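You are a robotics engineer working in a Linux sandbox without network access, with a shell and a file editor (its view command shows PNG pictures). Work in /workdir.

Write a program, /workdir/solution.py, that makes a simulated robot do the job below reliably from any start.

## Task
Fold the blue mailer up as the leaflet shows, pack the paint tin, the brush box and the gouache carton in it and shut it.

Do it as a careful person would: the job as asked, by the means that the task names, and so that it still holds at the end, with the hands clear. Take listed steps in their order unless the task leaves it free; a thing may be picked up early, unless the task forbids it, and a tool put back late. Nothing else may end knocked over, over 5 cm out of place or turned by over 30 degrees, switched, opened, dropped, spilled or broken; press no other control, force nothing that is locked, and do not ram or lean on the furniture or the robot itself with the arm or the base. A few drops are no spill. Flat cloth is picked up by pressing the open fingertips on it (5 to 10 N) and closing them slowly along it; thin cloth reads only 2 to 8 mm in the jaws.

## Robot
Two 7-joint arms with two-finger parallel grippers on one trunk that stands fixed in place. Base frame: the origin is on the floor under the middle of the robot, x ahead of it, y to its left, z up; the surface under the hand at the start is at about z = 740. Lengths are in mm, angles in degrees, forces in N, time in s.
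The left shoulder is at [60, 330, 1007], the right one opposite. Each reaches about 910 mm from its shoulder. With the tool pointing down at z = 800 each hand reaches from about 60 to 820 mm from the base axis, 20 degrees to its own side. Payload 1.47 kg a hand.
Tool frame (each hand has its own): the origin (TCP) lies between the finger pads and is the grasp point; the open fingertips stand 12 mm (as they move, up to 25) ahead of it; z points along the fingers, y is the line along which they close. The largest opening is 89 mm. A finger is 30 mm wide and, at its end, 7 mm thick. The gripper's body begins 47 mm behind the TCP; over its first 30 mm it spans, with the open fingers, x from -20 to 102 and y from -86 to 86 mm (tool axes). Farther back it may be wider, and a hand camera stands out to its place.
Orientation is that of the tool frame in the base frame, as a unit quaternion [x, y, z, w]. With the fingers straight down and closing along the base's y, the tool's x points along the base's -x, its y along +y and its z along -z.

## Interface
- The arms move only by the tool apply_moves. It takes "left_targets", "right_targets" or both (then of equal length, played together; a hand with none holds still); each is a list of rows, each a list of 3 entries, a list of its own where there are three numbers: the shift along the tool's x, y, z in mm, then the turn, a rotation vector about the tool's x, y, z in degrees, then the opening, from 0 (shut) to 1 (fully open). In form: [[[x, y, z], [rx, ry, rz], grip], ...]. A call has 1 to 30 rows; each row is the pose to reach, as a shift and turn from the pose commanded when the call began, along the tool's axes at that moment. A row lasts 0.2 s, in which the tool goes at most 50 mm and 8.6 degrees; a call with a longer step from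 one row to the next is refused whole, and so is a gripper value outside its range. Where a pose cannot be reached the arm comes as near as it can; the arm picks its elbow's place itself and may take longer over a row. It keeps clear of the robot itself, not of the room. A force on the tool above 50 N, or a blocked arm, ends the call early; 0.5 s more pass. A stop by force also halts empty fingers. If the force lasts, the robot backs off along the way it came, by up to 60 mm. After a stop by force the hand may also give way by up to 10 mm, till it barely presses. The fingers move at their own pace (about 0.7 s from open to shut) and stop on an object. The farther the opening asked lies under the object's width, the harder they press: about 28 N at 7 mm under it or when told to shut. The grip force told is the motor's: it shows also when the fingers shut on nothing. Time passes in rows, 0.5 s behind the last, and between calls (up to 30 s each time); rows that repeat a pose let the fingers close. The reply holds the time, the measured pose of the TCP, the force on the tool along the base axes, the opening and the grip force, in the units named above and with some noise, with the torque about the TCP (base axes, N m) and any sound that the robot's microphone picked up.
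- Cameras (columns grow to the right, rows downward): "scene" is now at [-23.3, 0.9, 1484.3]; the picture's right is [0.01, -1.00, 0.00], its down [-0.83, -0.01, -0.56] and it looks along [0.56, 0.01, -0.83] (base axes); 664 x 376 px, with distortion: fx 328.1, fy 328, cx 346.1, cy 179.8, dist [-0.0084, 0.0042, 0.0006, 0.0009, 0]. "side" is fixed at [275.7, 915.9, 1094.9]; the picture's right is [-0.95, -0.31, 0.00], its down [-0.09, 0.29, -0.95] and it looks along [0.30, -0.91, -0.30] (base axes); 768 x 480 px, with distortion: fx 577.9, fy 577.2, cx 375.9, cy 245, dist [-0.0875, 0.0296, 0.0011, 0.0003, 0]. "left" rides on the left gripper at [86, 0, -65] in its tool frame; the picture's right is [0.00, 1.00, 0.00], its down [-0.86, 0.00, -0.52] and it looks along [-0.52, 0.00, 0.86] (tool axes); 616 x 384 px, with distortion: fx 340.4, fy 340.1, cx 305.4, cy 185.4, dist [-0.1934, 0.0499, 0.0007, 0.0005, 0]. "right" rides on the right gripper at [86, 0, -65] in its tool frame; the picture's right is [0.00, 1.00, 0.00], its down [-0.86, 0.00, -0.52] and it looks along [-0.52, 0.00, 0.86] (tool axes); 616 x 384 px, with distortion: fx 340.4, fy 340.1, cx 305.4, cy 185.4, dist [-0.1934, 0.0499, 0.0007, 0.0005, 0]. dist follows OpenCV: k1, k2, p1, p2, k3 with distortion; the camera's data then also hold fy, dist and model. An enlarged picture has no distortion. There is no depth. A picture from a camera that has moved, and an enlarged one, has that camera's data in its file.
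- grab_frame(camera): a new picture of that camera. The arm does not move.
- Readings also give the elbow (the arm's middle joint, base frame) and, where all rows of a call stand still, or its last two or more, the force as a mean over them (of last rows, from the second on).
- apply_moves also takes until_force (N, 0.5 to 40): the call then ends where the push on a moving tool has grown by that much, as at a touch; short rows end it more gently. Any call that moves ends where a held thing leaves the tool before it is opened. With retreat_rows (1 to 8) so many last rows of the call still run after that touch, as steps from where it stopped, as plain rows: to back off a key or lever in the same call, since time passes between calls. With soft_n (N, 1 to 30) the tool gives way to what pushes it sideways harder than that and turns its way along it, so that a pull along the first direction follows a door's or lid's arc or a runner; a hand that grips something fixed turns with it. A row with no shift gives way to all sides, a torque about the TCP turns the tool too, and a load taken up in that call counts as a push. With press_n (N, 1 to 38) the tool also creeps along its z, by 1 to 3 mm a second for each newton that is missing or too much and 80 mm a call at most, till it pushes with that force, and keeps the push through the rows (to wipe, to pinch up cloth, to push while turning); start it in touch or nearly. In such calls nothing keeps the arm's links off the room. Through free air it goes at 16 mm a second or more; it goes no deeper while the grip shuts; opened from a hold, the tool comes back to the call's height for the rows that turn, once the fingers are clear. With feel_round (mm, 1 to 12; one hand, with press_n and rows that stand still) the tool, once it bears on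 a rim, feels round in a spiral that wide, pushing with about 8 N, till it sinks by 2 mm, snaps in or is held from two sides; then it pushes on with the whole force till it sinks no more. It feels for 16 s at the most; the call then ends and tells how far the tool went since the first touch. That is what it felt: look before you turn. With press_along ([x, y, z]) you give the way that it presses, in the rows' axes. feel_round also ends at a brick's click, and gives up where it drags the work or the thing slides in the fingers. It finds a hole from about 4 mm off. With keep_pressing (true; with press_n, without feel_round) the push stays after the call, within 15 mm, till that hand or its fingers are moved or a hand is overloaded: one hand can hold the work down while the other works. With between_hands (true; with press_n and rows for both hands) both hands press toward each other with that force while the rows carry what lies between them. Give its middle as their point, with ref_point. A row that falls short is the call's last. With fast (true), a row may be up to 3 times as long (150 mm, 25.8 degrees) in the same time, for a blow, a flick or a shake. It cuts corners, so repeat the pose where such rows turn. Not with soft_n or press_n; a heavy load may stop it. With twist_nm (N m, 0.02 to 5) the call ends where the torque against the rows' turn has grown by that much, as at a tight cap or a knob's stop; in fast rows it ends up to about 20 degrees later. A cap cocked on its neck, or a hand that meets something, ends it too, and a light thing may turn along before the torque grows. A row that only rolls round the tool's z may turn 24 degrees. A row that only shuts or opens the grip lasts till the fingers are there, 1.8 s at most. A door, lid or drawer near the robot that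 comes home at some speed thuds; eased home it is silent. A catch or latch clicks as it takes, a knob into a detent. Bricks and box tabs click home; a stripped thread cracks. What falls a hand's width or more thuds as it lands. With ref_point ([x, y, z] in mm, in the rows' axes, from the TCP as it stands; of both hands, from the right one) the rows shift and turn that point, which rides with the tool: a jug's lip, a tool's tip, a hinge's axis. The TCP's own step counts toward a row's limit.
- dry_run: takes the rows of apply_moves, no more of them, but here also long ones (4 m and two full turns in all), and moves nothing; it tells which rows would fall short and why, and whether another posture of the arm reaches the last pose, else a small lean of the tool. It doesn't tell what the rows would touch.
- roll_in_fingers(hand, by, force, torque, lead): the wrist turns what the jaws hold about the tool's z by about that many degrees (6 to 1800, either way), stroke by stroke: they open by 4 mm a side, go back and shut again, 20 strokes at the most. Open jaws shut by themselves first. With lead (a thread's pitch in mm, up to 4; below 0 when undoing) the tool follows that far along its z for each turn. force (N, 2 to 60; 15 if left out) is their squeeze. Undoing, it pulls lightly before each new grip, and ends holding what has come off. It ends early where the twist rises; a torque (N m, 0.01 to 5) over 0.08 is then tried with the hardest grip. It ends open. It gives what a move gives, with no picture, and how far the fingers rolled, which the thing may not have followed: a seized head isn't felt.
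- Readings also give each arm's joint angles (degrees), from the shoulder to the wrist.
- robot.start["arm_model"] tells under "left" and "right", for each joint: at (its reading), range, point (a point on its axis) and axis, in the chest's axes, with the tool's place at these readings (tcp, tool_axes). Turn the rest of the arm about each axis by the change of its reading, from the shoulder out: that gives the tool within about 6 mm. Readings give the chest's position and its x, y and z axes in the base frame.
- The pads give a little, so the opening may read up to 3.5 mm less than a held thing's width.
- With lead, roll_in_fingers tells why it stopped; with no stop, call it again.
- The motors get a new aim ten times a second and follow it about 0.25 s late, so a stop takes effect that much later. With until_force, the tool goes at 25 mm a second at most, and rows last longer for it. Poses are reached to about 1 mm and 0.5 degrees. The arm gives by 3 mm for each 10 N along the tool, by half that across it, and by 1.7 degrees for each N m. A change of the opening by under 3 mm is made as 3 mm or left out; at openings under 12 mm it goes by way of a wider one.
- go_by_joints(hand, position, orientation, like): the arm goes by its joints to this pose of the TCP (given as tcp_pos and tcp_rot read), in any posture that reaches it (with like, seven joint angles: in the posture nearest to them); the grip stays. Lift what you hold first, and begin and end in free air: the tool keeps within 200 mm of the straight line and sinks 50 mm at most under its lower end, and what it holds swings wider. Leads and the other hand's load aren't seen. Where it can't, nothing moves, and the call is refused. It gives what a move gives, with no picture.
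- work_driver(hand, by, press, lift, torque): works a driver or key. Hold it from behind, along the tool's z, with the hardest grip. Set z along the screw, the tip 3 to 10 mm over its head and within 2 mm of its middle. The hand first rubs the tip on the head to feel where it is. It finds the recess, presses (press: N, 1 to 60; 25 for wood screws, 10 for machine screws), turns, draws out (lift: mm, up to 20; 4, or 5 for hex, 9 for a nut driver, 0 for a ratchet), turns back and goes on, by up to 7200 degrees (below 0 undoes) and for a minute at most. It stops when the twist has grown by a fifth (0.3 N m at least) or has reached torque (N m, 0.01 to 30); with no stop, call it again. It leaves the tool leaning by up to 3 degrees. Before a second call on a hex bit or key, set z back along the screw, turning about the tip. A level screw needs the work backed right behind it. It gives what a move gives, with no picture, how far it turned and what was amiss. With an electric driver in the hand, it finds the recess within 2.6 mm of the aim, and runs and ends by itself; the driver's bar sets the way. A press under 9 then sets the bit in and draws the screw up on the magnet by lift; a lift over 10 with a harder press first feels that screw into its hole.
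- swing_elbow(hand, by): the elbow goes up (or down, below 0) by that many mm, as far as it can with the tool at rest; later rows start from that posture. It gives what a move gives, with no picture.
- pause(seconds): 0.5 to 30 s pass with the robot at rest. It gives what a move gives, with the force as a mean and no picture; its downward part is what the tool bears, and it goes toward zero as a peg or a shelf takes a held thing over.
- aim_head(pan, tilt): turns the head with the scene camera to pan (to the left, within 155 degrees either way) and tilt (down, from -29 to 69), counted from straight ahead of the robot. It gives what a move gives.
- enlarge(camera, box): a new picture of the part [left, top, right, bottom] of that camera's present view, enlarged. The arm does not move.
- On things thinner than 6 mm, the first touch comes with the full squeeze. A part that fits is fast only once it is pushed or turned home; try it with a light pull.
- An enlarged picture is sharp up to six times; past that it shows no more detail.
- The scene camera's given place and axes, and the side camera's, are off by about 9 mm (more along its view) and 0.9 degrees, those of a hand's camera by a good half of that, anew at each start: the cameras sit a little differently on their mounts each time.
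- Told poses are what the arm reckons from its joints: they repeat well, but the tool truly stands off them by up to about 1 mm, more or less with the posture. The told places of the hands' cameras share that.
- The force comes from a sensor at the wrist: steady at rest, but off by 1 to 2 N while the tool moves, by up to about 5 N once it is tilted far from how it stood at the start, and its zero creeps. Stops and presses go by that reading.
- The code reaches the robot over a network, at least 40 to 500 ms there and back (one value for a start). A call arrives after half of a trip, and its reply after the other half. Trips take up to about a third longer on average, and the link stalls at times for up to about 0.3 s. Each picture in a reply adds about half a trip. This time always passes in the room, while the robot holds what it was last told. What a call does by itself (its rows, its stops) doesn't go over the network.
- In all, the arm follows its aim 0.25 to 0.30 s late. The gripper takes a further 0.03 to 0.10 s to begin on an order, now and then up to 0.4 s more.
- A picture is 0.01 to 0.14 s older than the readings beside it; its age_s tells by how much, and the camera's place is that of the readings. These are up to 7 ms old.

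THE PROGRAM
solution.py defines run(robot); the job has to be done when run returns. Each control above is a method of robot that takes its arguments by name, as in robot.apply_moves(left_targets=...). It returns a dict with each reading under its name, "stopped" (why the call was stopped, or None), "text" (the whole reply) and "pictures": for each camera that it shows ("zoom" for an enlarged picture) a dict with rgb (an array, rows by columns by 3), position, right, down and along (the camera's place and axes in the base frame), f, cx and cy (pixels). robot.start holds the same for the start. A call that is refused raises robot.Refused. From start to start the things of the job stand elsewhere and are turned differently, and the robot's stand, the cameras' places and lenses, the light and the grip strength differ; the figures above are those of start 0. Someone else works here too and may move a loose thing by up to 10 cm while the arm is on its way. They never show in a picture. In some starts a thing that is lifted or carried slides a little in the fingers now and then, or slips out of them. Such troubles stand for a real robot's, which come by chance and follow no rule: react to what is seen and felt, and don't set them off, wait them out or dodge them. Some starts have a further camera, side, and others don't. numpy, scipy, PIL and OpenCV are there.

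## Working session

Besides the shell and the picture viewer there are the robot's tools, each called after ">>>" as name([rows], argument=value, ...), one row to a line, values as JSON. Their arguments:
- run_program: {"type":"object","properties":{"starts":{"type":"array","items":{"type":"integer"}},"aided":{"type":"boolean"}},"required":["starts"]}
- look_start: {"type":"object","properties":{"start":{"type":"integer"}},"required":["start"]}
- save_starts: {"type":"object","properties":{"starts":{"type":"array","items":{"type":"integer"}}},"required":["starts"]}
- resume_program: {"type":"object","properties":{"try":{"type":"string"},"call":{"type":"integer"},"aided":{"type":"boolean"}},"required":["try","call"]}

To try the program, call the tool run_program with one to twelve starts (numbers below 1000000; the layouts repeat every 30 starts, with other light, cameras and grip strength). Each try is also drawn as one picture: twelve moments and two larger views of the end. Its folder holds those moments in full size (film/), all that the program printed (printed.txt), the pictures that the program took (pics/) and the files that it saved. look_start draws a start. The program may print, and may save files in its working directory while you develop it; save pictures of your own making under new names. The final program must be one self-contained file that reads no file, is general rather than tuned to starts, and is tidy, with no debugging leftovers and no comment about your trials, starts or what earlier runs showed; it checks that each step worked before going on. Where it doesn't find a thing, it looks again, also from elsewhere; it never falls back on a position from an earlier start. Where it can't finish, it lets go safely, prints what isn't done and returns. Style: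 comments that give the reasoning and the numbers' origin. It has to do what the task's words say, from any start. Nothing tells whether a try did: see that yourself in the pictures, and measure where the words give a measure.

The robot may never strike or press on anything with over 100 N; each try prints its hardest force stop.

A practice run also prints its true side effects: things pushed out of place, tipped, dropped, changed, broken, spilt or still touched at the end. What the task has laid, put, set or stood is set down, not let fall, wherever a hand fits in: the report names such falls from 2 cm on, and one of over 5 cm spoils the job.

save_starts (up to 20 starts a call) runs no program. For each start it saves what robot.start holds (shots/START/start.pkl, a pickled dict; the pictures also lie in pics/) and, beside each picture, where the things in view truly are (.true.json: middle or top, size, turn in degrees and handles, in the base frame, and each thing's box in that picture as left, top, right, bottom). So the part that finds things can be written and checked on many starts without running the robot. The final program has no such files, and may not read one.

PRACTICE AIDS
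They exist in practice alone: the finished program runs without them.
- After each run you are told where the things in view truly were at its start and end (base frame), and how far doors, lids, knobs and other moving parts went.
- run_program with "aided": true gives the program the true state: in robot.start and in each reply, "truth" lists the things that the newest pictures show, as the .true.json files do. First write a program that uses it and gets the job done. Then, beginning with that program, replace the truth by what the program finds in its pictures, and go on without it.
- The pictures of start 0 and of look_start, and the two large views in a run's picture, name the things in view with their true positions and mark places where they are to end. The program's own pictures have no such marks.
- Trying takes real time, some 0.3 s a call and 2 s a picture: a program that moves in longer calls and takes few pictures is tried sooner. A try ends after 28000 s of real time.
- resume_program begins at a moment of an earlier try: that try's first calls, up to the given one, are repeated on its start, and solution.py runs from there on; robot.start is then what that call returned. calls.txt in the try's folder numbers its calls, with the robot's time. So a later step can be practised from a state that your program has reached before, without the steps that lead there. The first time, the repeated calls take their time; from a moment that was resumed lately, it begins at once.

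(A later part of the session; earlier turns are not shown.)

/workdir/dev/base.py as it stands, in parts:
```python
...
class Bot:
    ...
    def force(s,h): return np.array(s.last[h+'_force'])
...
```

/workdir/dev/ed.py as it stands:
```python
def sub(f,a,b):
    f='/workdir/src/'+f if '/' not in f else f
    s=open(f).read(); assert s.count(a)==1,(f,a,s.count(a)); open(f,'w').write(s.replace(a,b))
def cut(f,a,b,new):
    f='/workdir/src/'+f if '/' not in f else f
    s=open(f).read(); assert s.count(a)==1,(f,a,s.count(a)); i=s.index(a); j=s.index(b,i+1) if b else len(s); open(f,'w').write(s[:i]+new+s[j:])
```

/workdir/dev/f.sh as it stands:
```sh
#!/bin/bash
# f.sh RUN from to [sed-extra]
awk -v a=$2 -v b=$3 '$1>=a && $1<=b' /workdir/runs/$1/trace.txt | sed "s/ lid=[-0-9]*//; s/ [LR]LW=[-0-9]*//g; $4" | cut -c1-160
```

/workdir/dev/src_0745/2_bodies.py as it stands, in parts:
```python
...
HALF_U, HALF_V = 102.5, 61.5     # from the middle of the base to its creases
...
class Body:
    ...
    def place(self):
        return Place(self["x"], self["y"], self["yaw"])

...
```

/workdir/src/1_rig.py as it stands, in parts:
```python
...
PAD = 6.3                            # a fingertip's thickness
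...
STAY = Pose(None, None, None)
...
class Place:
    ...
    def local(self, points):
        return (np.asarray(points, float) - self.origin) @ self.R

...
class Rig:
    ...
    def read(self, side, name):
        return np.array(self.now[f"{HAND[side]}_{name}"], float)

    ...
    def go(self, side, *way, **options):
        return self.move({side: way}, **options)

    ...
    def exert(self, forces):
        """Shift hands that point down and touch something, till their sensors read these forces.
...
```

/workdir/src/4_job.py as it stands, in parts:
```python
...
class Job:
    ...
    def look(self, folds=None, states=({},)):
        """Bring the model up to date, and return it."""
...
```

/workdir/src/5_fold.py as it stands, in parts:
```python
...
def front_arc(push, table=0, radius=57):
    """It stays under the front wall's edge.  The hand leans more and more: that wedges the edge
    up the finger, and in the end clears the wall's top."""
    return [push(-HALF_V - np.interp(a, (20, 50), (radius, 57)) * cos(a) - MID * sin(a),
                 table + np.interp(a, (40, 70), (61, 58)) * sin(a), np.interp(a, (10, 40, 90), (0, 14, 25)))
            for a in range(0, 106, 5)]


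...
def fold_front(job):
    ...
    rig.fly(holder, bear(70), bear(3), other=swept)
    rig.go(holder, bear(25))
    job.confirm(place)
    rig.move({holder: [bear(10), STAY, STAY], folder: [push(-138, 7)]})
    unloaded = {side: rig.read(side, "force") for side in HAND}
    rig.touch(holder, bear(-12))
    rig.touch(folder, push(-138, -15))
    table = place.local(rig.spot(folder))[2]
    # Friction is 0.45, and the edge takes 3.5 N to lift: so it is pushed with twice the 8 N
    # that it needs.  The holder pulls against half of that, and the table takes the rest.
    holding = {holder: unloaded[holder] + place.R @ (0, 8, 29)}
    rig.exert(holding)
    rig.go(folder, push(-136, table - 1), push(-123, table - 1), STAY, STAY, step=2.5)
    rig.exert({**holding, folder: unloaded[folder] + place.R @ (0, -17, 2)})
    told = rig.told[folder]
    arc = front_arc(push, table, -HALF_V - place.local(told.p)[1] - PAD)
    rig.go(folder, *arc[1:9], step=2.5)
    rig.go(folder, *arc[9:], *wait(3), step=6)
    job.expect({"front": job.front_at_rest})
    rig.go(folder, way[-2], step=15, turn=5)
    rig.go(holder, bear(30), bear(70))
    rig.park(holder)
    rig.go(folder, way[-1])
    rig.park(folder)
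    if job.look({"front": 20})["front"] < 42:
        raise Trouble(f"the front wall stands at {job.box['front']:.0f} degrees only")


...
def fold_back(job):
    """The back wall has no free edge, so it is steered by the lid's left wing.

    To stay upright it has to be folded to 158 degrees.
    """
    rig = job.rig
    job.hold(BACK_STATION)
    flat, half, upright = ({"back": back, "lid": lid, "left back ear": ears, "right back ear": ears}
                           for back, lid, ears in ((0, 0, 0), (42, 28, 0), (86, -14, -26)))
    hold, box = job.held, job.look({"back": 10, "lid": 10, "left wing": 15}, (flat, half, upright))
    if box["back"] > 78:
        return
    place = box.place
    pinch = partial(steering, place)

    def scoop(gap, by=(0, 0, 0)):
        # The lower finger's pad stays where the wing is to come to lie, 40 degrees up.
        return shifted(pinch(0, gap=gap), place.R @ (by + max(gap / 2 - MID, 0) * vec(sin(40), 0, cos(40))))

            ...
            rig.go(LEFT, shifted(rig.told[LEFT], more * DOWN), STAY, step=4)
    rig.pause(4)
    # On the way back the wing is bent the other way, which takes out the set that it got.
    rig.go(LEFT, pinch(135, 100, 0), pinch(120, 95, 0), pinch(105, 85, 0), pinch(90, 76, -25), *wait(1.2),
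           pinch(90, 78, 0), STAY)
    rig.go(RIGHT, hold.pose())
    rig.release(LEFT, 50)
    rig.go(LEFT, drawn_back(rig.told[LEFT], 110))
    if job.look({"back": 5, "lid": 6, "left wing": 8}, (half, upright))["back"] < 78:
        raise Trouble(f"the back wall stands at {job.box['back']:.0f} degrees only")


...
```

View /workdir/view/m.png

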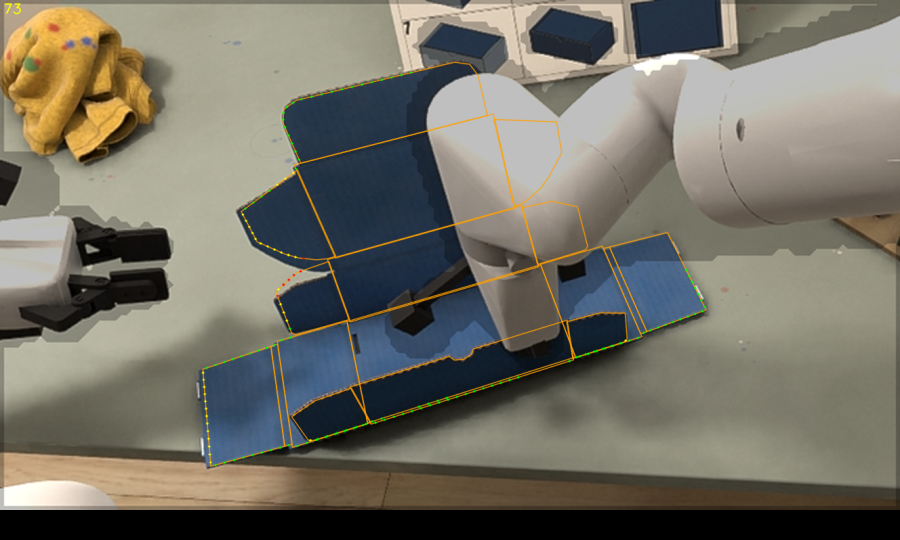

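>>> resume_program(try="082_start0", call=17, aided=true)

```text
start 0: the program ran to its end; ended at 146 s after 58 calls; force stops 0; side effects: none; picture: runs/083_start0/film.png
truly, at the start (base frame, mm): blue mailer middle [510.0, 226.0, 741.0], turned -120.0 degrees; paint tin middle [546.0, -226.0, 757.0], turned -57.0 degrees; blue mailer inside top [514.0, 224.0, 743.0], turned -120.0 degrees; brush box middle [480.0, -268.0, 757.0], turned -57.0 degrees; gouache carton middle [424.0, -304.0, 757.0], turned -57.0 degrees; blue mailer right front ear middle [365.0, 163.0, 741.0], turned to -0.0 degrees (shut 90.0, open 0.0); blue mailer right outer wall middle [441.0, 107.0, 741.0], turned to 0.0 degrees (shut 90.0, open 0.0); blue mailer right wall top middle [422.0, 74.0, 741.0], turned to 0.0 degrees (shut 90.0, open 0.0); blue mailer front wall middle [427.0, 274.0, 741.0], turned to 0.0 degrees (shut 90.0, open 0.0); goods board middle [487.0, -264.0, 744.0], turned -57.0 degrees; blue mailer right inner wall middle [404.0, 42.0, 741.0], turned to 0.0 degrees (shut 90.0, open 0.0); blue mailer right back ear middle [529.0, 69.0, 741.0], turned to 0.0 degrees (shut 90.0, open 0.0); blue mailer back wall middle [594.0, 178.0, 741.0], turned to -0.0 degrees (shut 90.0, open 0.0); blue mailer left front ear middle [492.0, 384.0, 741.0], turned to -0.0 degrees (shut 90.0, open 0.0); blue mailer left outer wall middle [579.0, 346.0, 741.0], turned to 0.0 degrees (shut 90.0, open 0.0); blue mailer right lid wing middle [617.0, 29.0, 741.0], turned to 0.0 degrees (shut 90.0, open 0.0)
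truly, at the end (base frame, mm): blue mailer middle [508.0, 225.0, 741.0], turned -119.0 degrees; paint tin middle [546.0, -226.0, 757.0], turned -57.0 degrees; blue mailer inside top [511.0, 224.0, 743.0], turned -119.0 degrees; brush box middle [480.0, -268.0, 757.0], turned -57.0 degrees; gouache carton middle [424.0, -304.0, 757.0], turned -57.0 degrees; blue mailer front wall middle [424.0, 272.0, 742.0], turned to 0.1 degrees (shut 90.0, open 0.0); blue mailer back wall middle [592.0, 179.0, 742.0], turned to 0.0 degrees (shut 90.0, open 0.0); blue mailer left front ear middle [487.0, 383.0, 742.0], turned to 0.0 degrees (shut 90.0, open 0.0); blue mailer left back ear middle [652.0, 291.0, 742.0], turned to 0.0 degrees (shut 90.0, open 0.0); blue mailer left outer wall middle [575.0, 346.0, 742.0], turned to 0.0 degrees (shut 90.0, open 0.0); blue mailer left wall top middle [593.0, 379.0, 742.0], turned to -0.0 degrees (shut 90.0, open 0.0); blue mailer lid middle [674.0, 133.0, 742.0], turned to -0.0 degrees (shut 90.0, open 0.0); blue mailer left lid wing middle [732.0, 236.0, 742.0], turned to 0.0 degrees (shut 90.0, open 0.0); blue mailer left inner wall middle [611.0, 412.0, 742.0], turned to -0.0 degrees (shut 90.0, open 0.0); blue mailer right back ear middle [528.0, 68.0, 742.0], turned to 0.0 degrees (shut 90.0, open 0.0); blue mailer right front ear middle [363.0, 160.0, 742.0], turned to -0.0 degrees (shut 90.0, open 0.0)
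truly, parts that move: blue mailer right front ear turns from 90 (shut) to 0 (open) degrees: -0 at the start, -0 to -0 on the way, -0 at the end; blue mailer right outer wall turns from 90 (shut) to 0 (open) degrees: 0 at the start, 0 to 0.2 on the way, 0.2 at the end; blue mailer right wall top turns from 90 (shut) to 0 (open) degrees: 0 at the start, 0 to 0 on the way, 0 at the end; blue mailer front wall turns from 90 (shut) to 0 (open) degrees: 0 at the start, 0 to 6.8 on the way, 0.1 at the end; blue mailer right inner wall turns from 90 (shut) to 0 (open) degrees: 0 at the start, 0 to 0 on the way, 0 at the end; blue mailer right back ear turns from 90 (shut) to 0 (open) degrees: 0 at the start, 0 to 0 on the way, 0 at the end; blue mailer back wall turns from 90 (shut) to 0 (open) degrees: -0 at the start, -0 to -0 on the way, 0 at the end; blue mailer left front ear turns from 90 (shut) to 0 (open) degrees: -0 at the start, -0 to -0 on the way, 0 at the end
   fit 18 s1.00 c1062 (511,227,-120) e(1,1,0) front=1/0
   fit 18 s1.00 c1062 (511,227,-120) e(1,1,0) front=1/0
N17 step2.5 lean0 loaded: FW 0.0 edge 0.0 tip v-136.1 w0.0 slip 0.0 F [ -0.6 -15.5   3.3] H [-3.2  8.2 19.8] [ 0.3 -2.2]
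  up: FW 6.1 edge 7.3 tip v-135.3 w7.2 slip -0.1 F [ -0.8 -11.9  -1.1] H [-1.9  8.1 20.2] [ 0.6 -0.8]
  +2s: FW 6.1 edge 7.3 tip v-135.3 w7.2 slip -0.1 F [ -0.8 -11.9  -0.8] H [-1.7  8.2 20.2] [ 0.6 -0.8]
N17 step8 lean0 loaded: FW 0.0 edge 0.0 tip v-135.7 w0.0 slip 0.0 F [ -1.1 -16.    3.5] H [-1.6  8.  20.2] [ 0.6 -0.8]
  up: FW 5.5 edge 6.6 tip v-135.3 w6.6 slip 0.0 F [ -2.1 -13.5  -0.7] H [-1.3  8.  20.2] [ 0.6 -0.8]
  +2s: FW 5.7 edge 6.8 tip v-135.3 w6.9 slip 0.1 F [ -0.7 -13.1  -0.8] H [-1.1  7.9 20.4] [ 0.6 -0.8]
N12 step2.5 lean0 loaded: FW 0.0 edge 0.0 tip v-136.0 w-0.2 slip -0.2 F [  0.  -11.4   3.5] H [-1.2  7.8 20.4] [ 0.6 -0.8]
  up: FW 6.8 edge 8.1 tip v-135.6 w8.1 slip -0.0 F [-0.4 -9.3 -1.4] H [-0.7  7.8 20.4] [ 0.6 -0.8]
  +2s: FW 6.8 edge 8.1 tip v-135.6 w8.1 slip -0.0 F [-0.3 -9.3 -1.4] H [-0.6  7.6 20.7] [ 0.6 -0.8]
N17 step2.5 lean4 loaded: FW 0.0 edge 0.0 tip v-87.1 w2.9 slip 2.9 F [-0.3 -1.2  1.8] H [-0.4  7.1 20.8] [ 0.6 -0.8]
  up: FW 0.0 edge 0.0 tip v-86.7 w11.3 slip 11.3 F [-0.2 -0.1 -0.2] H [-0.4  6.9 20.9] [ 0.6 -0.8]
  +2s: FW 0.0 edge 0.0 tip v-86.7 w11.2 slip 11.2 F [-0.2  0.1 -0.3] H [-0.1  6.8 21.1] [ 0.6 -0.8]
N17 step2.5 lean-4 loaded: FW 0.0 edge 0.0 tip v-136.0 w0.3 slip 0.3 F [ -0.7 -16.9   4.2] H [ 0.1  6.4 21.1] [ 1.1 -1.7]
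  up: FW 6.1 edge 7.3 tip v-135.6 w7.4 slip 0.1 F [ -1.3 -13.5  -1.2] H [ 0.2  6.5 20.9] [ 0.6 -0.8]
  +2s: FW 6.1 edge 7.3 tip v-135.6 w7.5 slip 0.2 F [ -1.2 -13.5  -1.2] H [ 0.3  6.7 21.1] [ 0.6 -0.8]
N17 step1 lean0 loaded: FW 0.0 edge 0.0 tip v-135.6 w-0.1 slip -0.1 F [ -1.7 -17.4   4.3] H [ 0.2  6.5 20.9] [ 0.6 -0.8]
  up: FW 5.7 edge 6.8 tip v-135.0 w6.8 slip 0.0 F [ -2.6 -13.7  -1. ] H [ 0.8  6.7 21.2] [ 0.6 -0.8]
  +2s: FW 5.9 edge 7.0 tip v-134.8 w7.0 slip -0.0 F [ -2.  -13.6  -0.7] H [ 0.7  6.8 21.2] [ 1.5 -0.3]
== 0 x n=75 t=146 
The mailer is folded, packed and shut.
```

```bash
cd /workdir; cat > /tmp/e.py <<'E'
exec(open('dev/ed.py').read())
cut('src/5_fold.py','    # Friction is 0.45, and the edge takes 3.5 N','    rig.go(folder, *arc[9:]','''    holding = {holder: unloaded[holder] + place.R @ (0, 8, 29)}
    rig.exert(holding)
    # The first 6 degrees take little force.  After that the edge takes 3.5 N to lift, and friction
    # is 0.45: so it is pushed with twice the 8 N that it needs.  The holder pulls against half of
    # that, and the table takes the rest.
    rig.go(folder, push(-136, table - 1), push(-123, table - 1), STAY, push(-123, table + 10), STAY, step=2.5)
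    rig.exert({**holding, folder: unloaded[folder] + place.R @ (0, -17, -1)})
    arc = front_arc(push, table, -HALF_V - place.local(rig.told[folder].p)[1] - PAD)
    rig.go(folder, *arc[2:9], step=2.5)
''')
sub('src/5_fold.py','''(half, upright))["back"] < 78''','''(half, nearly, upright))["back"] < 78''')
sub('src/5_fold.py','''    flat, half, upright = ({"back": back, "lid": lid, "left back ear": ears, "right back ear": ears}
                           for back, lid, ears in ((0, 0, 0), (42, 28, 0), (86, -14, -26)))
    hold, box = job.held, job.look({"back": 10, "lid": 10, "left wing": 15}, (flat, half, upright))
''','''    flat, half, nearly, upright = ({"back": back, "lid": lid, "left back ear": ears, "right back ear": ears}
                                   for back, lid, ears in ((0, 0, 0), (42, 28, 0), (80, -4, -5), (86, -14, -26)))
    hold, box = job.held, job.look({"back": 10, "lid": 10, "left wing": 15}, (flat, half, nearly, upright))
''')
E
python3 /tmp/e.py; sed -n '/rig.touch(holder/,/front_at_rest/p' src/5_fold.py; dev/mk.sh dev "VERB=0; TRIES=2; LAST=2"; dev/f.sh 082_start8 52 73
```

```text
    rig.touch(holder, bear(-12))
    rig.touch(folder, push(-138, -15))
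    table = place.local(rig.spot(folder))[2]
    holding = {holder: unloaded[holder] + place.R @ (0, 8, 29)}
    rig.exert(holding)
    # The first 6 degrees take little force.  After that the edge takes 3.5 N to lift, and friction
    # is 0.45: so it is pushed with twice the 8 N that it needs.  The holder pulls against half of
    # that, and the table takes the rest.
    rig.go(folder, push(-136, table - 1), push(-123, table - 1), STAY, push(-123, table + 10), STAY, step=2.5)
    rig.exert({**holding, folder: unloaded[folder] + place.R @ (0, -17, -1)})
    arc = front_arc(push, table, -HALF_V - place.local(rig.told[folder].p)[1] - PAD)
    rig.go(folder, *arc[2:9], step=2.5)
    rig.go(folder, *arc[9:], *wait(3), step=6)
    job.expect({"front": job.front_at_rest})
52 apply 100s |r 110,-78,48 F-0,0,1 g3 | BW=2 FW=88 @20,-82,3 46 t2
55 go_by 105s |l -184,172,108 F0,-0,1 g0 |r 63,-66,48 F0,-0,1 g3 | BW=2 FW=88 @-1,-4,3 -0 t2
56 apply 106s |l -184,172,26 F0,-0,1 g40 |r 64,-89,103 F0,0,-0 g3 | FW=49 @-1,-8,52 -0 t12
57 apply 108s |l -120,172,26 F-1,-0,0 g40 |r 65,-88,102 F1,-0,-0 g3 | FW=50 @1,-6,53 -1 t11
58 apply 110s |l -94,172,28 F-2,0,-0 g40 |r 63,-62,47 F1,0,0 g3 | BW=3 FW=99 @-1,-3,10 -1 t5
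59 apply 112s |l -105,171,14 F2,-2,2 g19 |r 63,-62,47 F-1,2,1 g3 | BW=3 FW=95 @-3,-4,6 1 t1
60 apply 118s |l -105,171,13 F2,-2,0 g3 |r 63,-62,47 F-2,2,0 g3 | BW=2 FW=93 @-4,-4,4 1 t1
61 apply 124s |l -113,67,112 F-0,5,1 g3 |r 65,-66,44 F1,-5,-0 g5 | BW=65 FW=97 @-5,-15,2 5
62 apply 126s |l -112,42,114 F1,6,18 g4 |r 65,-66,45 F0,-5,1 g4 | BW=85 FW=96 @-5,-15,2 5
63 apply 128s |l -112,41,114 F1,5,16 g3 |r 66,-93,38 F1,-4,0 g4 | BW=86 FW=58 @-6,-14,2 5
64 apply 131s |l -108,-13,74 F2,0,15 g3 |r 63,-92,38 F-4,0,-4 g3 | FW=57 LBE=-6 @-5,-10,2 3
65 pause 135s |l -108,-14,73 F2,-1,12 g3 |r 63,-92,37 F-3,-1,-3 g3 | FW=57 LBE=-10 @-5,-10,2 2
66 apply 137s |l -108,-15,69 F0,-4,16 g3 |r 63,-92,37 F-3,-0,-4 g3 | FW=57 LBE=-14 @-5,-10,2 2
67 pause 141s |l -108,-15,68 F1,-3,15 g3 |r 63,-92,37 F-3,-1,-4 g3 | FW=57 LBE=-18 @-5,-10,2 2
68 pause 146s |l -108,-15,68 F1,-3,14 g3 |r 63,-92,37 F-3,-0,-4 g3 | FW=57 LBE=-18 @-5,-9,2 2
69 apply 151s |l -110,69,110 F3,0,-0 g3 |r 62,-91,40 F-2,-0,0 g3 | BW=75 FW=61 LBE=-6 @-7,-9,10 2 t4
70 apply 152s |l -109,69,111 F4,-0,-1 g3 |r 62,-67,49 F-4,-0,1 g3 | BW=78 FW=92 LBE=-6 RBE=-6 @-6,-7,10 2 t3
71 apply 154s |l -109,69,110 F0,-0,1 g50 |r 64,-66,48 F1,-0,1 g3 | BW=82 FW=88 LBE=-6 RBE=-6 @-1,-3,5 -0 t2
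72 apply 156s |l -217,75,140 F0,0,0 g50 |r 64,-66,48 F0,-0,1 g3 | BW=82 FW=88 LBE=-6 RBE=-6 @-1,-4,5 -0 t2
```

>>> run_program(starts=[0,11,6,24,2], aided=true)

```text
start 0: the program ran to its end; ended at 91 s after 49 calls; force stops 1, the hardest at 50 N; side effects: none; picture: runs/084_start0/film.png
truly, at the start (base frame, mm): blue mailer middle [510.0, 226.0, 741.0], turned -120.0 degrees; paint tin middle [546.0, -226.0, 757.0], turned -57.0 degrees; blue mailer inside top [514.0, 224.0, 743.0], turned -120.0 degrees; brush box middle [480.0, -268.0, 757.0], turned -57.0 degrees; gouache carton middle [424.0, -304.0, 757.0], turned -57.0 degrees; blue mailer right front ear middle [365.0, 163.0, 741.0], turned to -0.0 degrees (shut 90.0, open 0.0); blue mailer right outer wall middle [441.0, 107.0, 741.0], turned to 0.0 degrees (shut 90.0, open 0.0); blue mailer right wall top middle [422.0, 74.0, 741.0], turned to 0.0 degrees (shut 90.0, open 0.0); blue mailer front wall middle [427.0, 274.0, 741.0], turned to 0.0 degrees (shut 90.0, open 0.0); goods board middle [487.0, -264.0, 744.0], turned -57.0 degrees; blue mailer right inner wall middle [404.0, 42.0, 741.0], turned to 0.0 degrees (shut 90.0, open 0.0); blue mailer right back ear middle [529.0, 69.0, 741.0], turned to 0.0 degrees (shut 90.0, open 0.0); blue mailer back wall middle [594.0, 178.0, 741.0], turned to -0.0 degrees (shut 90.0, open 0.0); blue mailer left front ear middle [492.0, 384.0, 741.0], turned to -0.0 degrees (shut 90.0, open 0.0); blue mailer left outer wall middle [579.0, 346.0, 741.0], turned to 0.0 degrees (shut 90.0, open 0.0); blue mailer right lid wing middle [617.0, 29.0, 741.0], turned to 0.0 degrees (shut 90.0, open 0.0)
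truly, at the end (base frame, mm): blue mailer middle [525.0, 218.0, 742.0], turned -121.0 degrees; paint tin middle [546.0, -226.0, 757.0], turned -57.0 degrees; blue mailer inside top [528.0, 216.0, 743.0], turned -121.0 degrees; brush box middle [480.0, -268.0, 757.0], turned -57.0 degrees; gouache carton middle [424.0, -304.0, 757.0], turned -57.0 degrees; blue mailer left front ear middle [522.0, 368.0, 769.0], turned to 0.0 degrees (shut 90.0, open 0.0); goods board middle [487.0, -264.0, 744.0], turned -57.0 degrees; blue mailer front wall middle [456.0, 259.0, 770.0], turned to 57.3 degrees (shut 90.0, open 0.0); blue mailer left wall top middle [615.0, 369.0, 742.0], turned to -0.0 degrees (shut 90.0, open 0.0); blue mailer left outer wall middle [596.0, 336.0, 742.0], turned to 0.0 degrees (shut 90.0, open 0.0); blue mailer left inner wall middle [634.0, 401.0, 742.0], turned to 0.0 degrees (shut 90.0, open 0.0); blue mailer right front ear middle [391.0, 150.0, 769.0], turned to -0.0 degrees (shut 90.0, open 0.0)
truly, parts that move: blue mailer right front ear turns from 90 (shut) to 0 (open) degrees: -0 at the start, -0 to -0 on the way, -0 at the end; blue mailer right outer wall turns from 90 (shut) to 0 (open) degrees: 0 at the start, 0 to 0 on the way, 0 at the end; blue mailer right wall top turns from 90 (shut) to 0 (open) degrees: 0 at the start, 0 to 0 on the way, -0 at the end; blue mailer front wall turns from 90 (shut) to 0 (open) degrees: 0 at the start, 0 to 104.6 on the way, 57.3 at the end; blue mailer right inner wall turns from 90 (shut) to 0 (open) degrees: 0 at the start, 0 to 0 on the way, 0 at the end; blue mailer right back ear turns from 90 (shut) to 0 (open) degrees: 0 at the start, 0 to 0.1 on the way, 0.1 at the end; blue mailer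 back wall turns from 90 (shut) to 0 (open) degrees: -0 at the start, -0 to 0.6 on the way, -0 at the end; blue mailer left front ear turns from 90 (shut) to 0 (open) degrees: -0 at the start, -0 to -0 on the way, 0 at the end
   WALL 2 -62
   STOP 38 stopped in row 3 (left hand): the force on the tool passed its limit at 50 N (the readings are from after the stop); the commanded
   at call 38 FW=84
Trouble in folding up the front wall: stopped in row 3 (left hand): the force on the tool passed its limit at 50 N (the readings are from after the stop); the commanded pose is now the measured one.
The mailer is folded, packed and shut.
FW=57

start 11: the program ran to its end; ended at 95 s after 51 calls; force stops 1, the hardest at 50 N; side effects: none; picture: runs/084_start11/film.png
truly, at the start (base frame, mm): blue mailer middle [474.0, 235.0, 741.0], turned -126.0 degrees; paint tin middle [574.0, -245.0, 757.0], turned -123.0 degrees; blue mailer inside top [477.0, 232.0, 743.0], turned -126.0 degrees; brush box middle [509.0, -203.0, 757.0], turned -123.0 degrees; gouache carton middle [453.0, -166.0, 757.0], turned -123.0 degrees; blue mailer right outer wall middle [394.0, 122.0, 741.0], turned to 0.0 degrees (shut 90.0, open 0.0); blue mailer right front ear middle [323.0, 186.0, 741.0], turned to -0.0 degrees (shut 90.0, open 0.0); blue mailer front wall middle [396.0, 290.0, 741.0], turned to 0.0 degrees (shut 90.0, open 0.0); blue mailer right wall top middle [372.0, 92.0, 741.0], turned to 0.0 degrees (shut 90.0, open 0.0); goods board middle [516.0, -207.0, 744.0], turned -123.0 degrees; blue mailer right back ear middle [477.0, 76.0, 741.0], turned to 0.0 degrees (shut 90.0, open 0.0); blue mailer back wall middle [552.0, 179.0, 741.0],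 turned to -0.0 degrees (shut 90.0, open 0.0); blue mailer right inner wall middle [350.0, 61.0, 741.0], turned to 0.0 degrees (shut 90.0, open 0.0); blue mailer left outer wall middle [554.0, 347.0, 741.0], turned to 0.0 degrees (shut 90.0, open 0.0); blue mailer left front ear middle [471.0, 393.0, 741.0], turned to -0.0 degrees (shut 90.0, open 0.0); blue mailer right lid wing middle [560.0, 28.0, 741.0], turned to 0.0 degrees (shut 90.0, open 0.0)
truly, at the end (base frame, mm): blue mailer middle [490.0, 225.0, 741.0], turned -126.0 degrees; paint tin middle [574.0, -245.0, 757.0], turned -123.0 degrees; blue mailer inside top [493.0, 223.0, 743.0], turned -126.0 degrees; brush box middle [509.0, -203.0, 757.0], turned -123.0 degrees; gouache carton middle [453.0, -166.0, 757.0], turned -123.0 degrees; blue mailer left front ear middle [501.0, 375.0, 769.0], turned to 0.0 degrees (shut 90.0, open 0.0); goods board middle [516.0, -207.0, 744.0], turned -123.0 degrees; blue mailer front wall middle [425.0, 272.0, 770.0], turned to 57.5 degrees (shut 90.0, open 0.0); blue mailer left wall top middle [594.0, 367.0, 742.0], turned to -0.0 degrees (shut 90.0, open 0.0); blue mailer left outer wall middle [572.0, 336.0, 742.0], turned to 0.0 degrees (shut 90.0, open 0.0); blue mailer left inner wall middle [616.0, 397.0, 742.0], turned to -0.0 degrees (shut 90.0, open 0.0); blue mailer right front ear middle [350.0, 169.0, 769.0], turned to -0.0 degrees (shut 90.0, open 0.0); blue mailer left back ear middle [642.0, 272.0, 742.0], turned to 0.0 degrees (shut 90.0, open 0.0)
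truly, parts that move: blue mailer right outer wall turns from 90 (shut) to 0 (open) degrees: 0 at the start, 0 to 0.1 on the way, 0 at the end; blue mailer right front ear turns from 90 (shut) to 0 (open) degrees: -0 at the start, -0 to -0 on the way, -0 at the end; blue mailer front wall turns from 90 (shut) to 0 (open) degrees: 0 at the start, 0 to 104.5 on the way, 57.5 at the end; blue mailer right wall top turns from 90 (shut) to 0 (open) degrees: 0 at the start, 0 to 0 on the way, 0 at the end; blue mailer right back ear turns from 90 (shut) to 0 (open) degrees: 0 at the start, 0 to 0.1 on the way, 0.1 at the end; blue mailer back wall turns from 90 (shut) to 0 (open) degrees: -0 at the start, -0 to 0.2 on the way, 0.2 at the end; blue mailer right inner wall turns from 90 (shut) to 0 (open) degrees: 0 at the start, 0 to 0 on the way, 0 at the end; blue mailer left outer wall turns from 90 (shut) to 0 (open) degrees: 0 at the start, 0 to 0.3 on the way, 0 at the end
   WALL 2 -17
   STOP 40 stopped in row 3 (left hand): the force on the tool passed its limit at 50 N (the readings are from after the stop); the commanded
   at call 40 FW=94
Trouble in folding up the front wall: stopped in row 3 (left hand): the force on the tool passed its limit at 50 N (the readings are from after the stop); the commanded pose is now the measured one.
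The mailer is folded, packed and shut.
FW=58

start 6: the program ran to its end; ended at 128 s after 71 calls; force stops 0; side effects: none; picture: runs/084_start6/film.png
truly, at the start (base frame, mm): blue mailer middle [481.0, 225.0, 741.0], turned -81.0 degrees; paint tin middle [537.0, -127.0, 757.0], turned -58.0 degrees; blue mailer inside top [485.0, 226.0, 743.0], turned -81.0 degrees; brush box middle [471.0, -168.0, 757.0], turned -58.0 degrees; gouache carton middle [414.0, -204.0, 757.0], turned -58.0 degrees; goods board middle [477.0, -164.0, 744.0], turned -58.0 degrees; blue mailer front wall middle [386.0, 210.0, 741.0], turned to 0.0 degrees (shut 90.0, open 0.0); blue mailer left front ear middle [368.0, 337.0, 741.0], turned to -0.0 degrees (shut 90.0, open 0.0); blue mailer left outer wall middle [460.0, 361.0, 741.0], turned to 0.0 degrees (shut 90.0, open 0.0); blue mailer right front ear middle [407.0, 85.0, 741.0], turned to -0.0 degrees (shut 90.0, open 0.0); blue mailer left wall top middle [454.0, 399.0, 741.0], turned to 0.0 degrees (shut 90.0, open 0.0); blue mailer back wall middle [576.0, 240.0, 741.0], turned to -0.0 degrees (shut 90.0, open 0.0); blue mailer right outer wall middle [502.0, 89.0, 741.0], turned to 0.0 degrees (shut 90.0, open 0.0); blue mailer right inner wall middle [513.0, 14.0, 741.0], turned to 0.0 degrees (shut 90.0, open 0.0); blue mailer left back ear middle [555.0, 365.0, 741.0], turned to 0.0 degrees (shut 90.0, open 0.0); blue mailer left inner wall middle [448.0, 436.0, 741.0], turned to 0.0 degrees (shut 90.0, open 0.0)
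truly, at the end (base frame, mm): blue mailer middle [475.0, 224.0, 742.0], turned -81.0 degrees; paint tin middle [537.0, -127.0, 757.0], turned -58.0 degrees; blue mailer inside top [479.0, 225.0, 743.0], turned -81.0 degrees; brush box middle [471.0, -168.0, 757.0], turned -58.0 degrees; gouache carton middle [414.0, -204.0, 757.0], turned -58.0 degrees; blue mailer left inner wall middle [441.0, 435.0, 742.0], turned to -0.0 degrees (shut 90.0, open 0.0); blue mailer left wall top middle [447.0, 398.0, 742.0], turned to -0.0 degrees (shut 90.0, open 0.0); blue mailer left outer wall middle [453.0, 361.0, 742.0], turned to 0.0 degrees (shut 90.0, open 0.0); blue mailer left front ear middle [361.0, 336.0, 742.0], turned to 0.0 degrees (shut 90.0, open 0.0); goods board middle [477.0, -164.0, 744.0], turned -58.0 degrees; blue mailer left back ear middle [548.0, 365.0, 742.0], turned to 0.0 degrees (shut 90.0, open 0.0); blue mailer left lid wing middle [645.0, 371.0, 742.0], turned to 0.0 degrees (shut 90.0, open 0.0); blue mailer front wall middle [380.0, 209.0, 742.0], turned to 0.0 degrees (shut 90.0, open 0.0); blue mailer back wall middle [570.0, 240.0, 742.0], turned to 0.0 degrees (shut 90.0, open 0.0)
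truly, parts that move: blue mailer front wall turns from 90 (shut) to 0 (open) degrees: 0 at the start, 0 to 6.2 on the way, 0 at the end; blue mailer left front ear turns from 90 (shut) to 0 (open) degrees: -0 at the start, -0 to -0 on the way, 0 at the end; blue mailer left outer wall turns from 90 (shut) to 0 (open) degrees: 0 at the start, 0 to 0 on the way, 0 at the end; blue mailer right front ear turns from 90 (shut) to 0 (open) degrees: -0 at the start, -0 to -0 on the way, -0 at the end; blue mailer left wall top turns from 90 (shut) to 0 (open) degrees: 0 at the start, 0 to 0 on the way, -0 at the end; blue mailer back wall turns from 90 (shut) to 0 (open) degrees: -0 at the start, -0 to -0 on the way, 0 at the end; blue mailer right outer wall turns from 90 (shut) to 0 (open) degrees: 0 at the start, 0 to 0 on the way, 0 at the end; blue mailer right inner wall turns from 90 (shut) to 0 (open) degrees: 0 at the start, 0 to 0 on the way, -0 at the end
   WALL 2 -15
   at call 44 
Trouble in folding up the front wall: the front wall stands at 2 degrees only.
   at call 71 
Trouble in folding up the front wall: the front wall stands at 2 degrees only.
Not done: folding up the front wall.

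start 24: the program ran to its end; ended at 111 s after 52 calls; force stops 0; side effects: none; picture: runs/084_start24/film.png
truly, at the start (base frame, mm): blue mailer middle [391.0, 235.0, 741.0], turned -81.0 degrees; paint tin middle [578.0, -125.0, 757.0], turned -7.0 degrees; blue mailer inside top [395.0, 235.0, 743.0], turned -81.0 degrees; brush box middle [569.0, -202.0, 757.0], turned -7.0 degrees; gouache carton middle [561.0, -268.0, 757.0], turned -7.0 degrees; blue mailer right outer wall middle [412.0, 98.0, 741.0], turned to 0.0 degrees (shut 90.0, open 0.0); blue mailer right back ear middle [504.0, 123.0, 741.0], turned to 0.0 degrees (shut 90.0, open 0.0); blue mailer back wall middle [487.0, 249.0, 741.0], turned to -0.0 degrees (shut 90.0, open 0.0); blue mailer right wall top middle [418.0, 61.0, 741.0], turned to 0.0 degrees (shut 90.0, open 0.0); blue mailer right front ear middle [317.0, 94.0, 741.0], turned to -0.0 degrees (shut 90.0, open 0.0); blue mailer right inner wall middle [424.0, 24.0, 741.0], turned to 0.0 degrees (shut 90.0, open 0.0); blue mailer front wall middle [297.0, 220.0, 741.0], turned to 0.0 degrees (shut 90.0, open 0.0); blue mailer right lid wing middle [598.0, 147.0, 741.0], turned to 0.0 degrees (shut 90.0, open 0.0); blue mailer lid middle [580.0, 263.0, 741.0], turned to -0.0 degrees (shut 90.0, open 0.0); blue mailer left back ear middle [466.0, 375.0, 741.0], turned to 0.0 degrees (shut 90.0, open 0.0); blue mailer left outer wall middle [371.0, 371.0, 741.0], turned to 0.0 degrees (shut 90.0, open 0.0)
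truly, at the end (base frame, mm): blue mailer middle [461.0, 245.0, 741.0], turned -84.0 degrees; paint tin middle [578.0, -125.0, 757.0], turned -7.0 degrees; blue mailer inside top [465.0, 245.0, 743.0], turned -84.0 degrees; brush box middle [569.0, -202.0, 757.0], turned -7.0 degrees; gouache carton middle [561.0, -268.0, 757.0], turned -7.0 degrees; blue mailer left inner wall middle [437.0, 457.0, 742.0], turned to 0.1 degrees (shut 90.0, open 0.0); blue mailer left front ear middle [367.0, 363.0, 769.0], turned to 0.0 degrees (shut 90.0, open 0.0); blue mailer left wall top middle [441.0, 420.0, 742.0], turned to -0.2 degrees (shut 90.0, open 0.0); blue mailer left outer wall middle [446.0, 382.0, 742.0], turned to 0.0 degrees (shut 90.0, open 0.0); blue mailer left back ear middle [541.0, 382.0, 742.0], turned to 0.0 degrees (shut 90.0, open 0.0); goods board middle [570.0, -194.0, 744.0], turned -7.0 degrees; blue mailer front wall middle [380.0, 236.0, 770.0], turned to 54.9 degrees (shut 90.0, open 0.0); blue mailer left lid wing middle [638.0, 383.0, 742.0], turned to 0.0 degrees (shut 90.0, open 0.0); blue mailer back wall middle [556.0, 256.0, 742.0], turned to 0.1 degrees (shut 90.0, open 0.0); blue mailer lid middle [650.0, 266.0, 742.0], turned to -0.1 degrees (shut 90.0, open 0.0)
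truly, parts that move: blue mailer right outer wall turns from 90 (shut) to 0 (open) degrees: 0 at the start, 0 to 0.1 on the way, 0.1 at the end; blue mailer right back ear turns from 90 (shut) to 0 (open) degrees: 0 at the start, 0 to 0.1 on the way, 0.1 at the end; blue mailer back wall turns from 90 (shut) to 0 (open) degrees: -0 at the start, -0 to 0.1 on the way, 0.1 at the end; blue mailer right wall top turns from 90 (shut) to 0 (open) degrees: 0 at the start, -0.2 to 0 on the way, -0.2 at the end; blue mailer right front ear turns from 90 (shut) to 0 (open) degrees: -0 at the start, -0 to 0.1 on the way, 0 at the end; blue mailer right inner wall turns from 90 (shut) to 0 (open) degrees: 0 at the start, 0 to 0.2 on the way, 0.2 at the end; blue mailer front wall turns from 90 (shut) to 0 (open) degrees: 0 at the start, 0 to 101.1 on the way, 54.9 at the end; blue mailer right lid wing turns from 90 (shut) to 0 (open) degrees: 0 at the start, 0 to 0 on the way, 0 at the end
   WALL 2 -15
The mailer is folded, packed and shut.
FW=55

start 2: the program ran to its end; ended at 89 s after 43 calls; force stops 0; side effects: none; picture: runs/084_start2/film.png
truly, at the start (base frame, mm): blue mailer middle [402.0, 117.0, 741.0], turned -103.0 degrees; paint tin middle [336.0, -410.0, 757.0], turned 132.0 degrees; blue mailer inside top [406.0, 116.0, 743.0], turned -103.0 degrees; brush box middle [394.0, -358.0, 757.0], turned 132.0 degrees; gouache carton middle [445.0, -313.0, 757.0], turned 132.0 degrees; blue mailer right outer wall middle [372.0, -18.0, 741.0], turned to 0.0 degrees (shut 90.0, open 0.0); blue mailer front wall middle [308.0, 138.0, 741.0], turned to 0.0 degrees (shut 90.0, open 0.0); blue mailer back wall middle [496.0, 96.0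, 741.0], turned to -0.0 degrees (shut 90.0, open 0.0); blue mailer right front ear middle [282.0, 13.0, 741.0], turned to -0.0 degrees (shut 90.0, open 0.0); blue mailer right wall top middle [364.0, -55.0, 741.0], turned to 0.0 degrees (shut 90.0, open 0.0); blue mailer right back ear middle [466.0, -28.0, 741.0], turned to 0.0 degrees (shut 90.0, open 0.0); goods board middle [389.0, -363.0, 744.0], turned 132.0 degrees; blue mailer right inner wall middle [355.0, -91.0, 741.0], turned to 0.0 degrees (shut 90.0, open 0.0); blue mailer left outer wall middle [432.0, 252.0, 741.0], turned to 0.0 degrees (shut 90.0, open 0.0); blue mailer left front ear middle [337.0, 262.0, 741.0], turned to -0.0 degrees (shut 90.0, open 0.0); blue mailer left back ear middle [522.0, 221.0, 741.0], turned to 0.0 degrees (shut 90.0, open 0.0)
truly, at the end (base frame, mm): blue mailer middle [399.0, 117.0, 741.0], turned -102.0 degrees; paint tin middle [336.0, -410.0, 757.0], turned 132.0 degrees; blue mailer inside top [403.0, 117.0, 743.0], turned -102.0 degrees; brush box middle [394.0, -358.0, 757.0], turned 132.0 degrees; gouache carton middle [445.0, -313.0, 757.0], turned 132.0 degrees; goods board middle [389.0, -363.0, 744.0], turned 132.0 degrees; blue mailer left inner wall middle [445.0, 326.0, 742.0], turned to -0.0 degrees (shut 90.0, open 0.0); blue mailer left front ear middle [348.0, 259.0, 769.0], turned to 0.0 degrees (shut 90.0, open 0.0); blue mailer left wall top middle [437.0, 289.0, 742.0], turned to -0.0 degrees (shut 90.0, open 0.0); blue mailer left outer wall middle [428.0, 252.0, 742.0], turned to 0.0 degrees (shut 90.0, open 0.0); blue mailer right inner wall middle [353.0, -91.0, 742.0], turned to -0.0 degrees (shut 90.0, open 0.0); blue mailer right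 wall top middle [361.0, -54.0, 742.0], turned to -0.0 degrees (shut 90.0, open 0.0); blue mailer left back ear middle [519.0, 222.0, 742.0], turned to 0.0 degrees (shut 90.0, open 0.0); blue mailer right back ear middle [464.0, -28.0, 742.0], turned to 0.0 degrees (shut 90.0, open 0.0); blue mailer right outer wall middle [369.0, -17.0, 742.0], turned to 0.1 degrees (shut 90.0, open 0.0); yellow painting smock middle [689.0, 682.0, 772.0], its own corners (two of the hem, then the upper outer ends) [[684.0, 761.0, 741.0], [693.0, 689.0, 741.0], [591.0, 633.0, 741.0], [766.0, 737.0, 741.0]], the middle of its top edge [667.0, 599.0, 745.0], 20% lying open
truly, parts that move: blue mailer right outer wall turns from 90 (shut) to 0 (open) degrees: 0 at the start, 0 to 0.1 on the way, 0.1 at the end; blue mailer front wall turns from 90 (shut) to 0 (open) degrees: 0 at the start, 0 to 103 on the way, 56.6 at the end; blue mailer back wall turns from 90 (shut) to 0 (open) degrees: -0 at the start, -0 to -0 on the way, 0 at the end; blue mailer right front ear turns from 90 (shut) to 0 (open) degrees: -0 at the start, -0 to -0 on the way, 0 at the end; blue mailer right wall top turns from 90 (shut) to 0 (open) degrees: 0 at the start, 0 to 0 on the way, -0 at the end; blue mailer right back ear turns from 90 (shut) to 0 (open) degrees: 0 at the start, 0 to 0 on the way, 0 at the end; blue mailer right inner wall turns from 90 (shut) to 0 (open) degrees: 0 at the start, 0 to 0 on the way, -0 at the end; blue mailer left outer wall turns from 90 (shut) to 0 (open) degrees: 0 at the start, 0 to 0 on the way, 0 at the end
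   WALL 2 -158
The mailer is folded, packed and shut.
FW=57
```

```bash
cd /workdir; dev/f.sh 084_start0 33 39; echo; dev/f.sh 084_start11 34 41; echo; dev/f.sh 084_start6 26 40; echo; dev/f.sh 084_start6 55 66; echo; dev/f.sh 084_start24 38 47;  echo; dev/f.sh 084_start2 30 38
```

```text
33 apply 57s |l -45,-144,1 F-0,-0,0 g0 |r -52,32,4 F1,8,22 g0 |  @-0,-1,1 -0
34 apply 61s |l -44,-136,8 F-3,-9,-1 g0 |r -52,32,4 F1,8,22 g0 | FW=6 @-0,-1,1 -0
35 apply 62s |l -44,-135,7 F-1,-16,1 g0 |r -52,32,4 F1,8,22 g0 | FW=5 @-0,-1,1 -0
36 apply 66s |l -43,-122,37 F0,-19,8 g0 |r -52,32,4 F1,8,21 g0 | FW=33 @0,0,1 -0
37 apply 72s |l -44,-47,65 F4,2,18 g0 |r -52,32,4 F1,8,21 g0 | FW=105 @0,0,1 -0
38 apply 73s |l -44,-74,61 F0,-2,4 g0 |r -52,32,5 F1,1,2 g0 | FW=84 @0,0,1 -0
39 apply 74s |l -44,-74,61 F1,-2,4 g0 |r -52,32,5 F1,1,3 g0 | FW=84 @0,0,1 -0

34 apply 60s |l -44,-144,1 F-0,-0,0 g0 |r -53,31,4 F3,8,23 g0 |  @-2,-2,1 -0
35 apply 64s |l -43,-137,8 F-3,-14,-0 g0 |r -53,32,4 F3,8,23 g0 | FW=6 @-2,-2,1 1
36 apply 65s |l -43,-137,7 F-0,-16,0 g0 |r -53,32,4 F-0,7,21 g0 | FW=6 @-2,-2,1 1
37 apply 66s |l -43,-137,7 F-1,-16,0 g0 |r -53,32,4 F1,8,22 g0 | FW=6 @-2,-2,1 1
38 apply 70s |l -43,-123,37 F3,-22,9 g0 |r -53,33,4 F1,8,22 g0 | FW=33 @-1,0,1 1
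39 apply 76s |l -45,-48,65 F6,1,19 g0 |r -54,33,4 F0,8,22 g0 | FW=104 @-1,0,1 1
40 apply 78s |l -45,-64,60 F2,-2,3 g0 |r -53,33,6 F1,0,2 g0 | FW=94 @-1,0,1 1
41 apply 79s |l -45,-64,60 F1,-2,3 g0 |r -54,32,6 F1,-0,2 g0 | FW=93 @-2,1,1 1

26 apply 40s |l -41,30,13 F0,-0,0 g0 |r -45,-145,8 F0,-0,0 g0 |  @-2,-1,1 0
27 apply 42s |l -41,30,5 F0,-0,1 g0 |r -45,-145,8 F0,-0,0 g0 |  @-2,-1,1 0
28 apply 44s |l -41,30,5 F0,-0,1 g0 |r -45,-145,1 F0,-0,1 g0 |  @-2,-1,1 0
29 apply 46s |l -41,30,4 F-0,3,7 g0 |r -45,-145,1 F0,-0,0 g0 |  @-2,-1,1 0
30 apply 48s |l -41,29,4 F1,2,19 g0 |r -45,-145,1 F0,0,0 g0 |  @-2,-1,1 0
31 apply 49s |l -41,29,4 F-0,5,24 g0 |r -45,-145,1 F0,-0,0 g0 |  @-2,-1,1 0
32 apply 50s |l -41,29,4 F1,8,24 g0 |r -45,-145,1 F0,-0,0 g0 |  @-2,-1,1 0
33 apply 52s |l -41,29,4 F1,6,29 g0 |r -45,-146,1 F0,-0,0 g0 |  @-2,-1,1 0
34 apply 55s |l -41,29,4 F0,6,28 g0 |r -45,-138,7 F-0,-8,-1 g0 | FW=6 @-2,-1,1 0
35 apply 57s |l -41,29,4 F0,7,28 g0 |r -45,-137,7 F5,-15,0 g0 | FW=5 @-2,-1,1 0
36 apply 58s |l -41,29,4 F0,7,28 g0 |r -45,-137,7 F-0,-15,-0 g0 | FW=6 @-2,-1,1 0
37 apply 62s |l -41,29,4 F0,6,29 g0 |r -45,-113,39 F0,0,0 g0 |  @-2,-1,1 0
38 apply 68s |l -41,29,4 F0,6,29 g0 |r -45,-55,54 F0,-0,0 g0 |  @-2,-1,1 0
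39 apply 70s |l -41,29,4 F0,6,29 g0 |r -44,-137,55 F-0,-0,0 g0 |  @-2,-1,1 0
40 apply 72s |l -41,30,73 F-0,-0,0 g0 |r -44,-137,55 F-0,-0,0 g0 |  @-2,-4,2 0

55 apply 96s |l -41,30,4 F1,4,8 g0 |r -45,-145,1 F0,-0,0 g0 |  @-2,-2,1 0
56 apply 98s |l -41,30,4 F-1,1,20 g0 |r -45,-146,1 F0,-0,0 g0 |  @-2,-2,1 0
57 apply 99s |l -41,30,4 F-0,6,22 g0 |r -45,-145,1 F0,-0,0 g0 |  @-2,-2,1 0
58 apply 100s |l -41,29,4 F0,6,25 g0 |r -45,-146,1 F0,-0,0 g0 |  @-2,-2,1 0
59 apply 102s |l -41,29,4 F0,7,28 g0 |r -45,-145,1 F0,-0,0 g0 |  @-2,-2,1 0
60 apply 105s |l -41,29,4 F0,8,28 g0 |r -45,-138,7 F0,-9,-1 g0 | FW=5 @-2,-2,1 0
61 apply 107s |l -41,29,4 F0,8,28 g0 |r -46,-137,7 F2,-14,0 g0 | FW=5 @-2,-2,1 0
62 apply 108s |l -41,29,4 F1,8,28 g0 |r -46,-137,7 F2,-16,1 g0 | FW=5 @-2,-2,1 0
63 apply 109s |l -41,29,4 F1,8,28 g0 |r -46,-137,8 F-1,-16,0 g0 | FW=6 @-2,-2,1 0
64 apply 113s |l -41,30,4 F0,8,28 g0 |r -44,-112,39 F0,-0,0 g0 |  @-2,-2,1 0
65 apply 119s |l -41,29,4 F0,7,28 g0 |r -45,-55,54 F0,-0,0 g0 |  @-2,-2,1 0
66 apply 121s |l -41,29,4 F0,7,28 g0 |r -45,-138,56 F0,-0,0 g0 |  @-2,-2,1 0

38 apply 79s |l -41,30,4 F-0,6,22 g0 |r -45,-145,1 F-0,0,-0 g0 |  @-0,0,1 -0
39 apply 80s |l -41,30,4 F0,6,25 g0 |r -45,-145,1 F0,0,0 g0 |  @-0,0,1 -0
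40 apply 82s |l -41,30,4 F0,7,27 g0 |r -45,-145,1 F0,0,-0 g0 |  @-0,0,1 -0
41 apply 85s |l -41,30,4 F0,7,27 g0 |r -45,-134,9 F-1,-4,-2 g0 | FW=6 @-0,0,1 -0
42 apply 87s |l -41,30,4 F0,7,27 g0 |r -45,-133,7 F3,-10,-1 g0 | FW=5 @-0,0,1 -0
43 apply 89s |l -41,30,4 F-0,7,27 g0 |r -45,-133,7 F1,-14,0 g0 | FW=5 @-0,0,1 -0
44 apply 90s |l -41,30,4 F0,7,26 g0 |r -45,-132,8 F0,-16,0 g0 | FW=6 @-0,0,1 -0
45 apply 94s |l -41,30,4 F-0,7,26 g0 |r -46,-121,37 F5,-12,3 g0 | FW=33 @-0,0,1 -0
46 apply 100s |l -41,30,4 F-0,7,27 g0 |r -46,-54,59 F1,-2,6 g0 | FW=101 @-0,0,1 -0
47 apply 102s |l -41,30,4 F0,7,27 g0 |r -44,-137,55 F0,0,-0 g0 | FW=55 @-0,0,1 -0

30 apply 57s |l -41,30,4 F1,7,21 g0 |r -45,-145,1 F0,-0,1 g0 |  @-0,-1,1 -0
31 apply 59s |l -41,30,4 F-1,4,29 g0 |r -45,-145,1 F0,-0,0 g0 |  @-0,-1,1 -0
32 apply 60s |l -41,30,4 F-0,7,28 g0 |r -45,-145,1 F0,0,0 g0 |  @-0,-1,1 -0
33 apply 64s |l -41,30,4 F-0,8,27 g0 |r -45,-137,10 F-1,-7,-1 g0 | FW=7 @-0,-1,1 -0
34 apply 66s |l -41,30,4 F-0,8,27 g0 |r -45,-136,9 F1,-13,0 g0 | FW=7 @-0,-1,1 -0
35 apply 68s |l -41,30,4 F0,8,27 g0 |r -45,-136,10 F1,-15,-0 g0 | FW=8 @-0,-1,1 -0
36 apply 71s |l -41,30,4 F-0,8,27 g0 |r -45,-122,40 F5,-12,5 g0 | FW=36 @-0,-1,1 -0
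37 apply 78s |l -41,30,4 F-0,8,27 g0 |r -46,-56,58 F0,-1,6 g0 | FW=103 @-0,-1,1 -0
38 apply 80s |l -41,30,4 F-0,7,28 g0 |r -45,-137,56 F0,1,-0 g0 | FW=57 @-0,-1,1 -0
```

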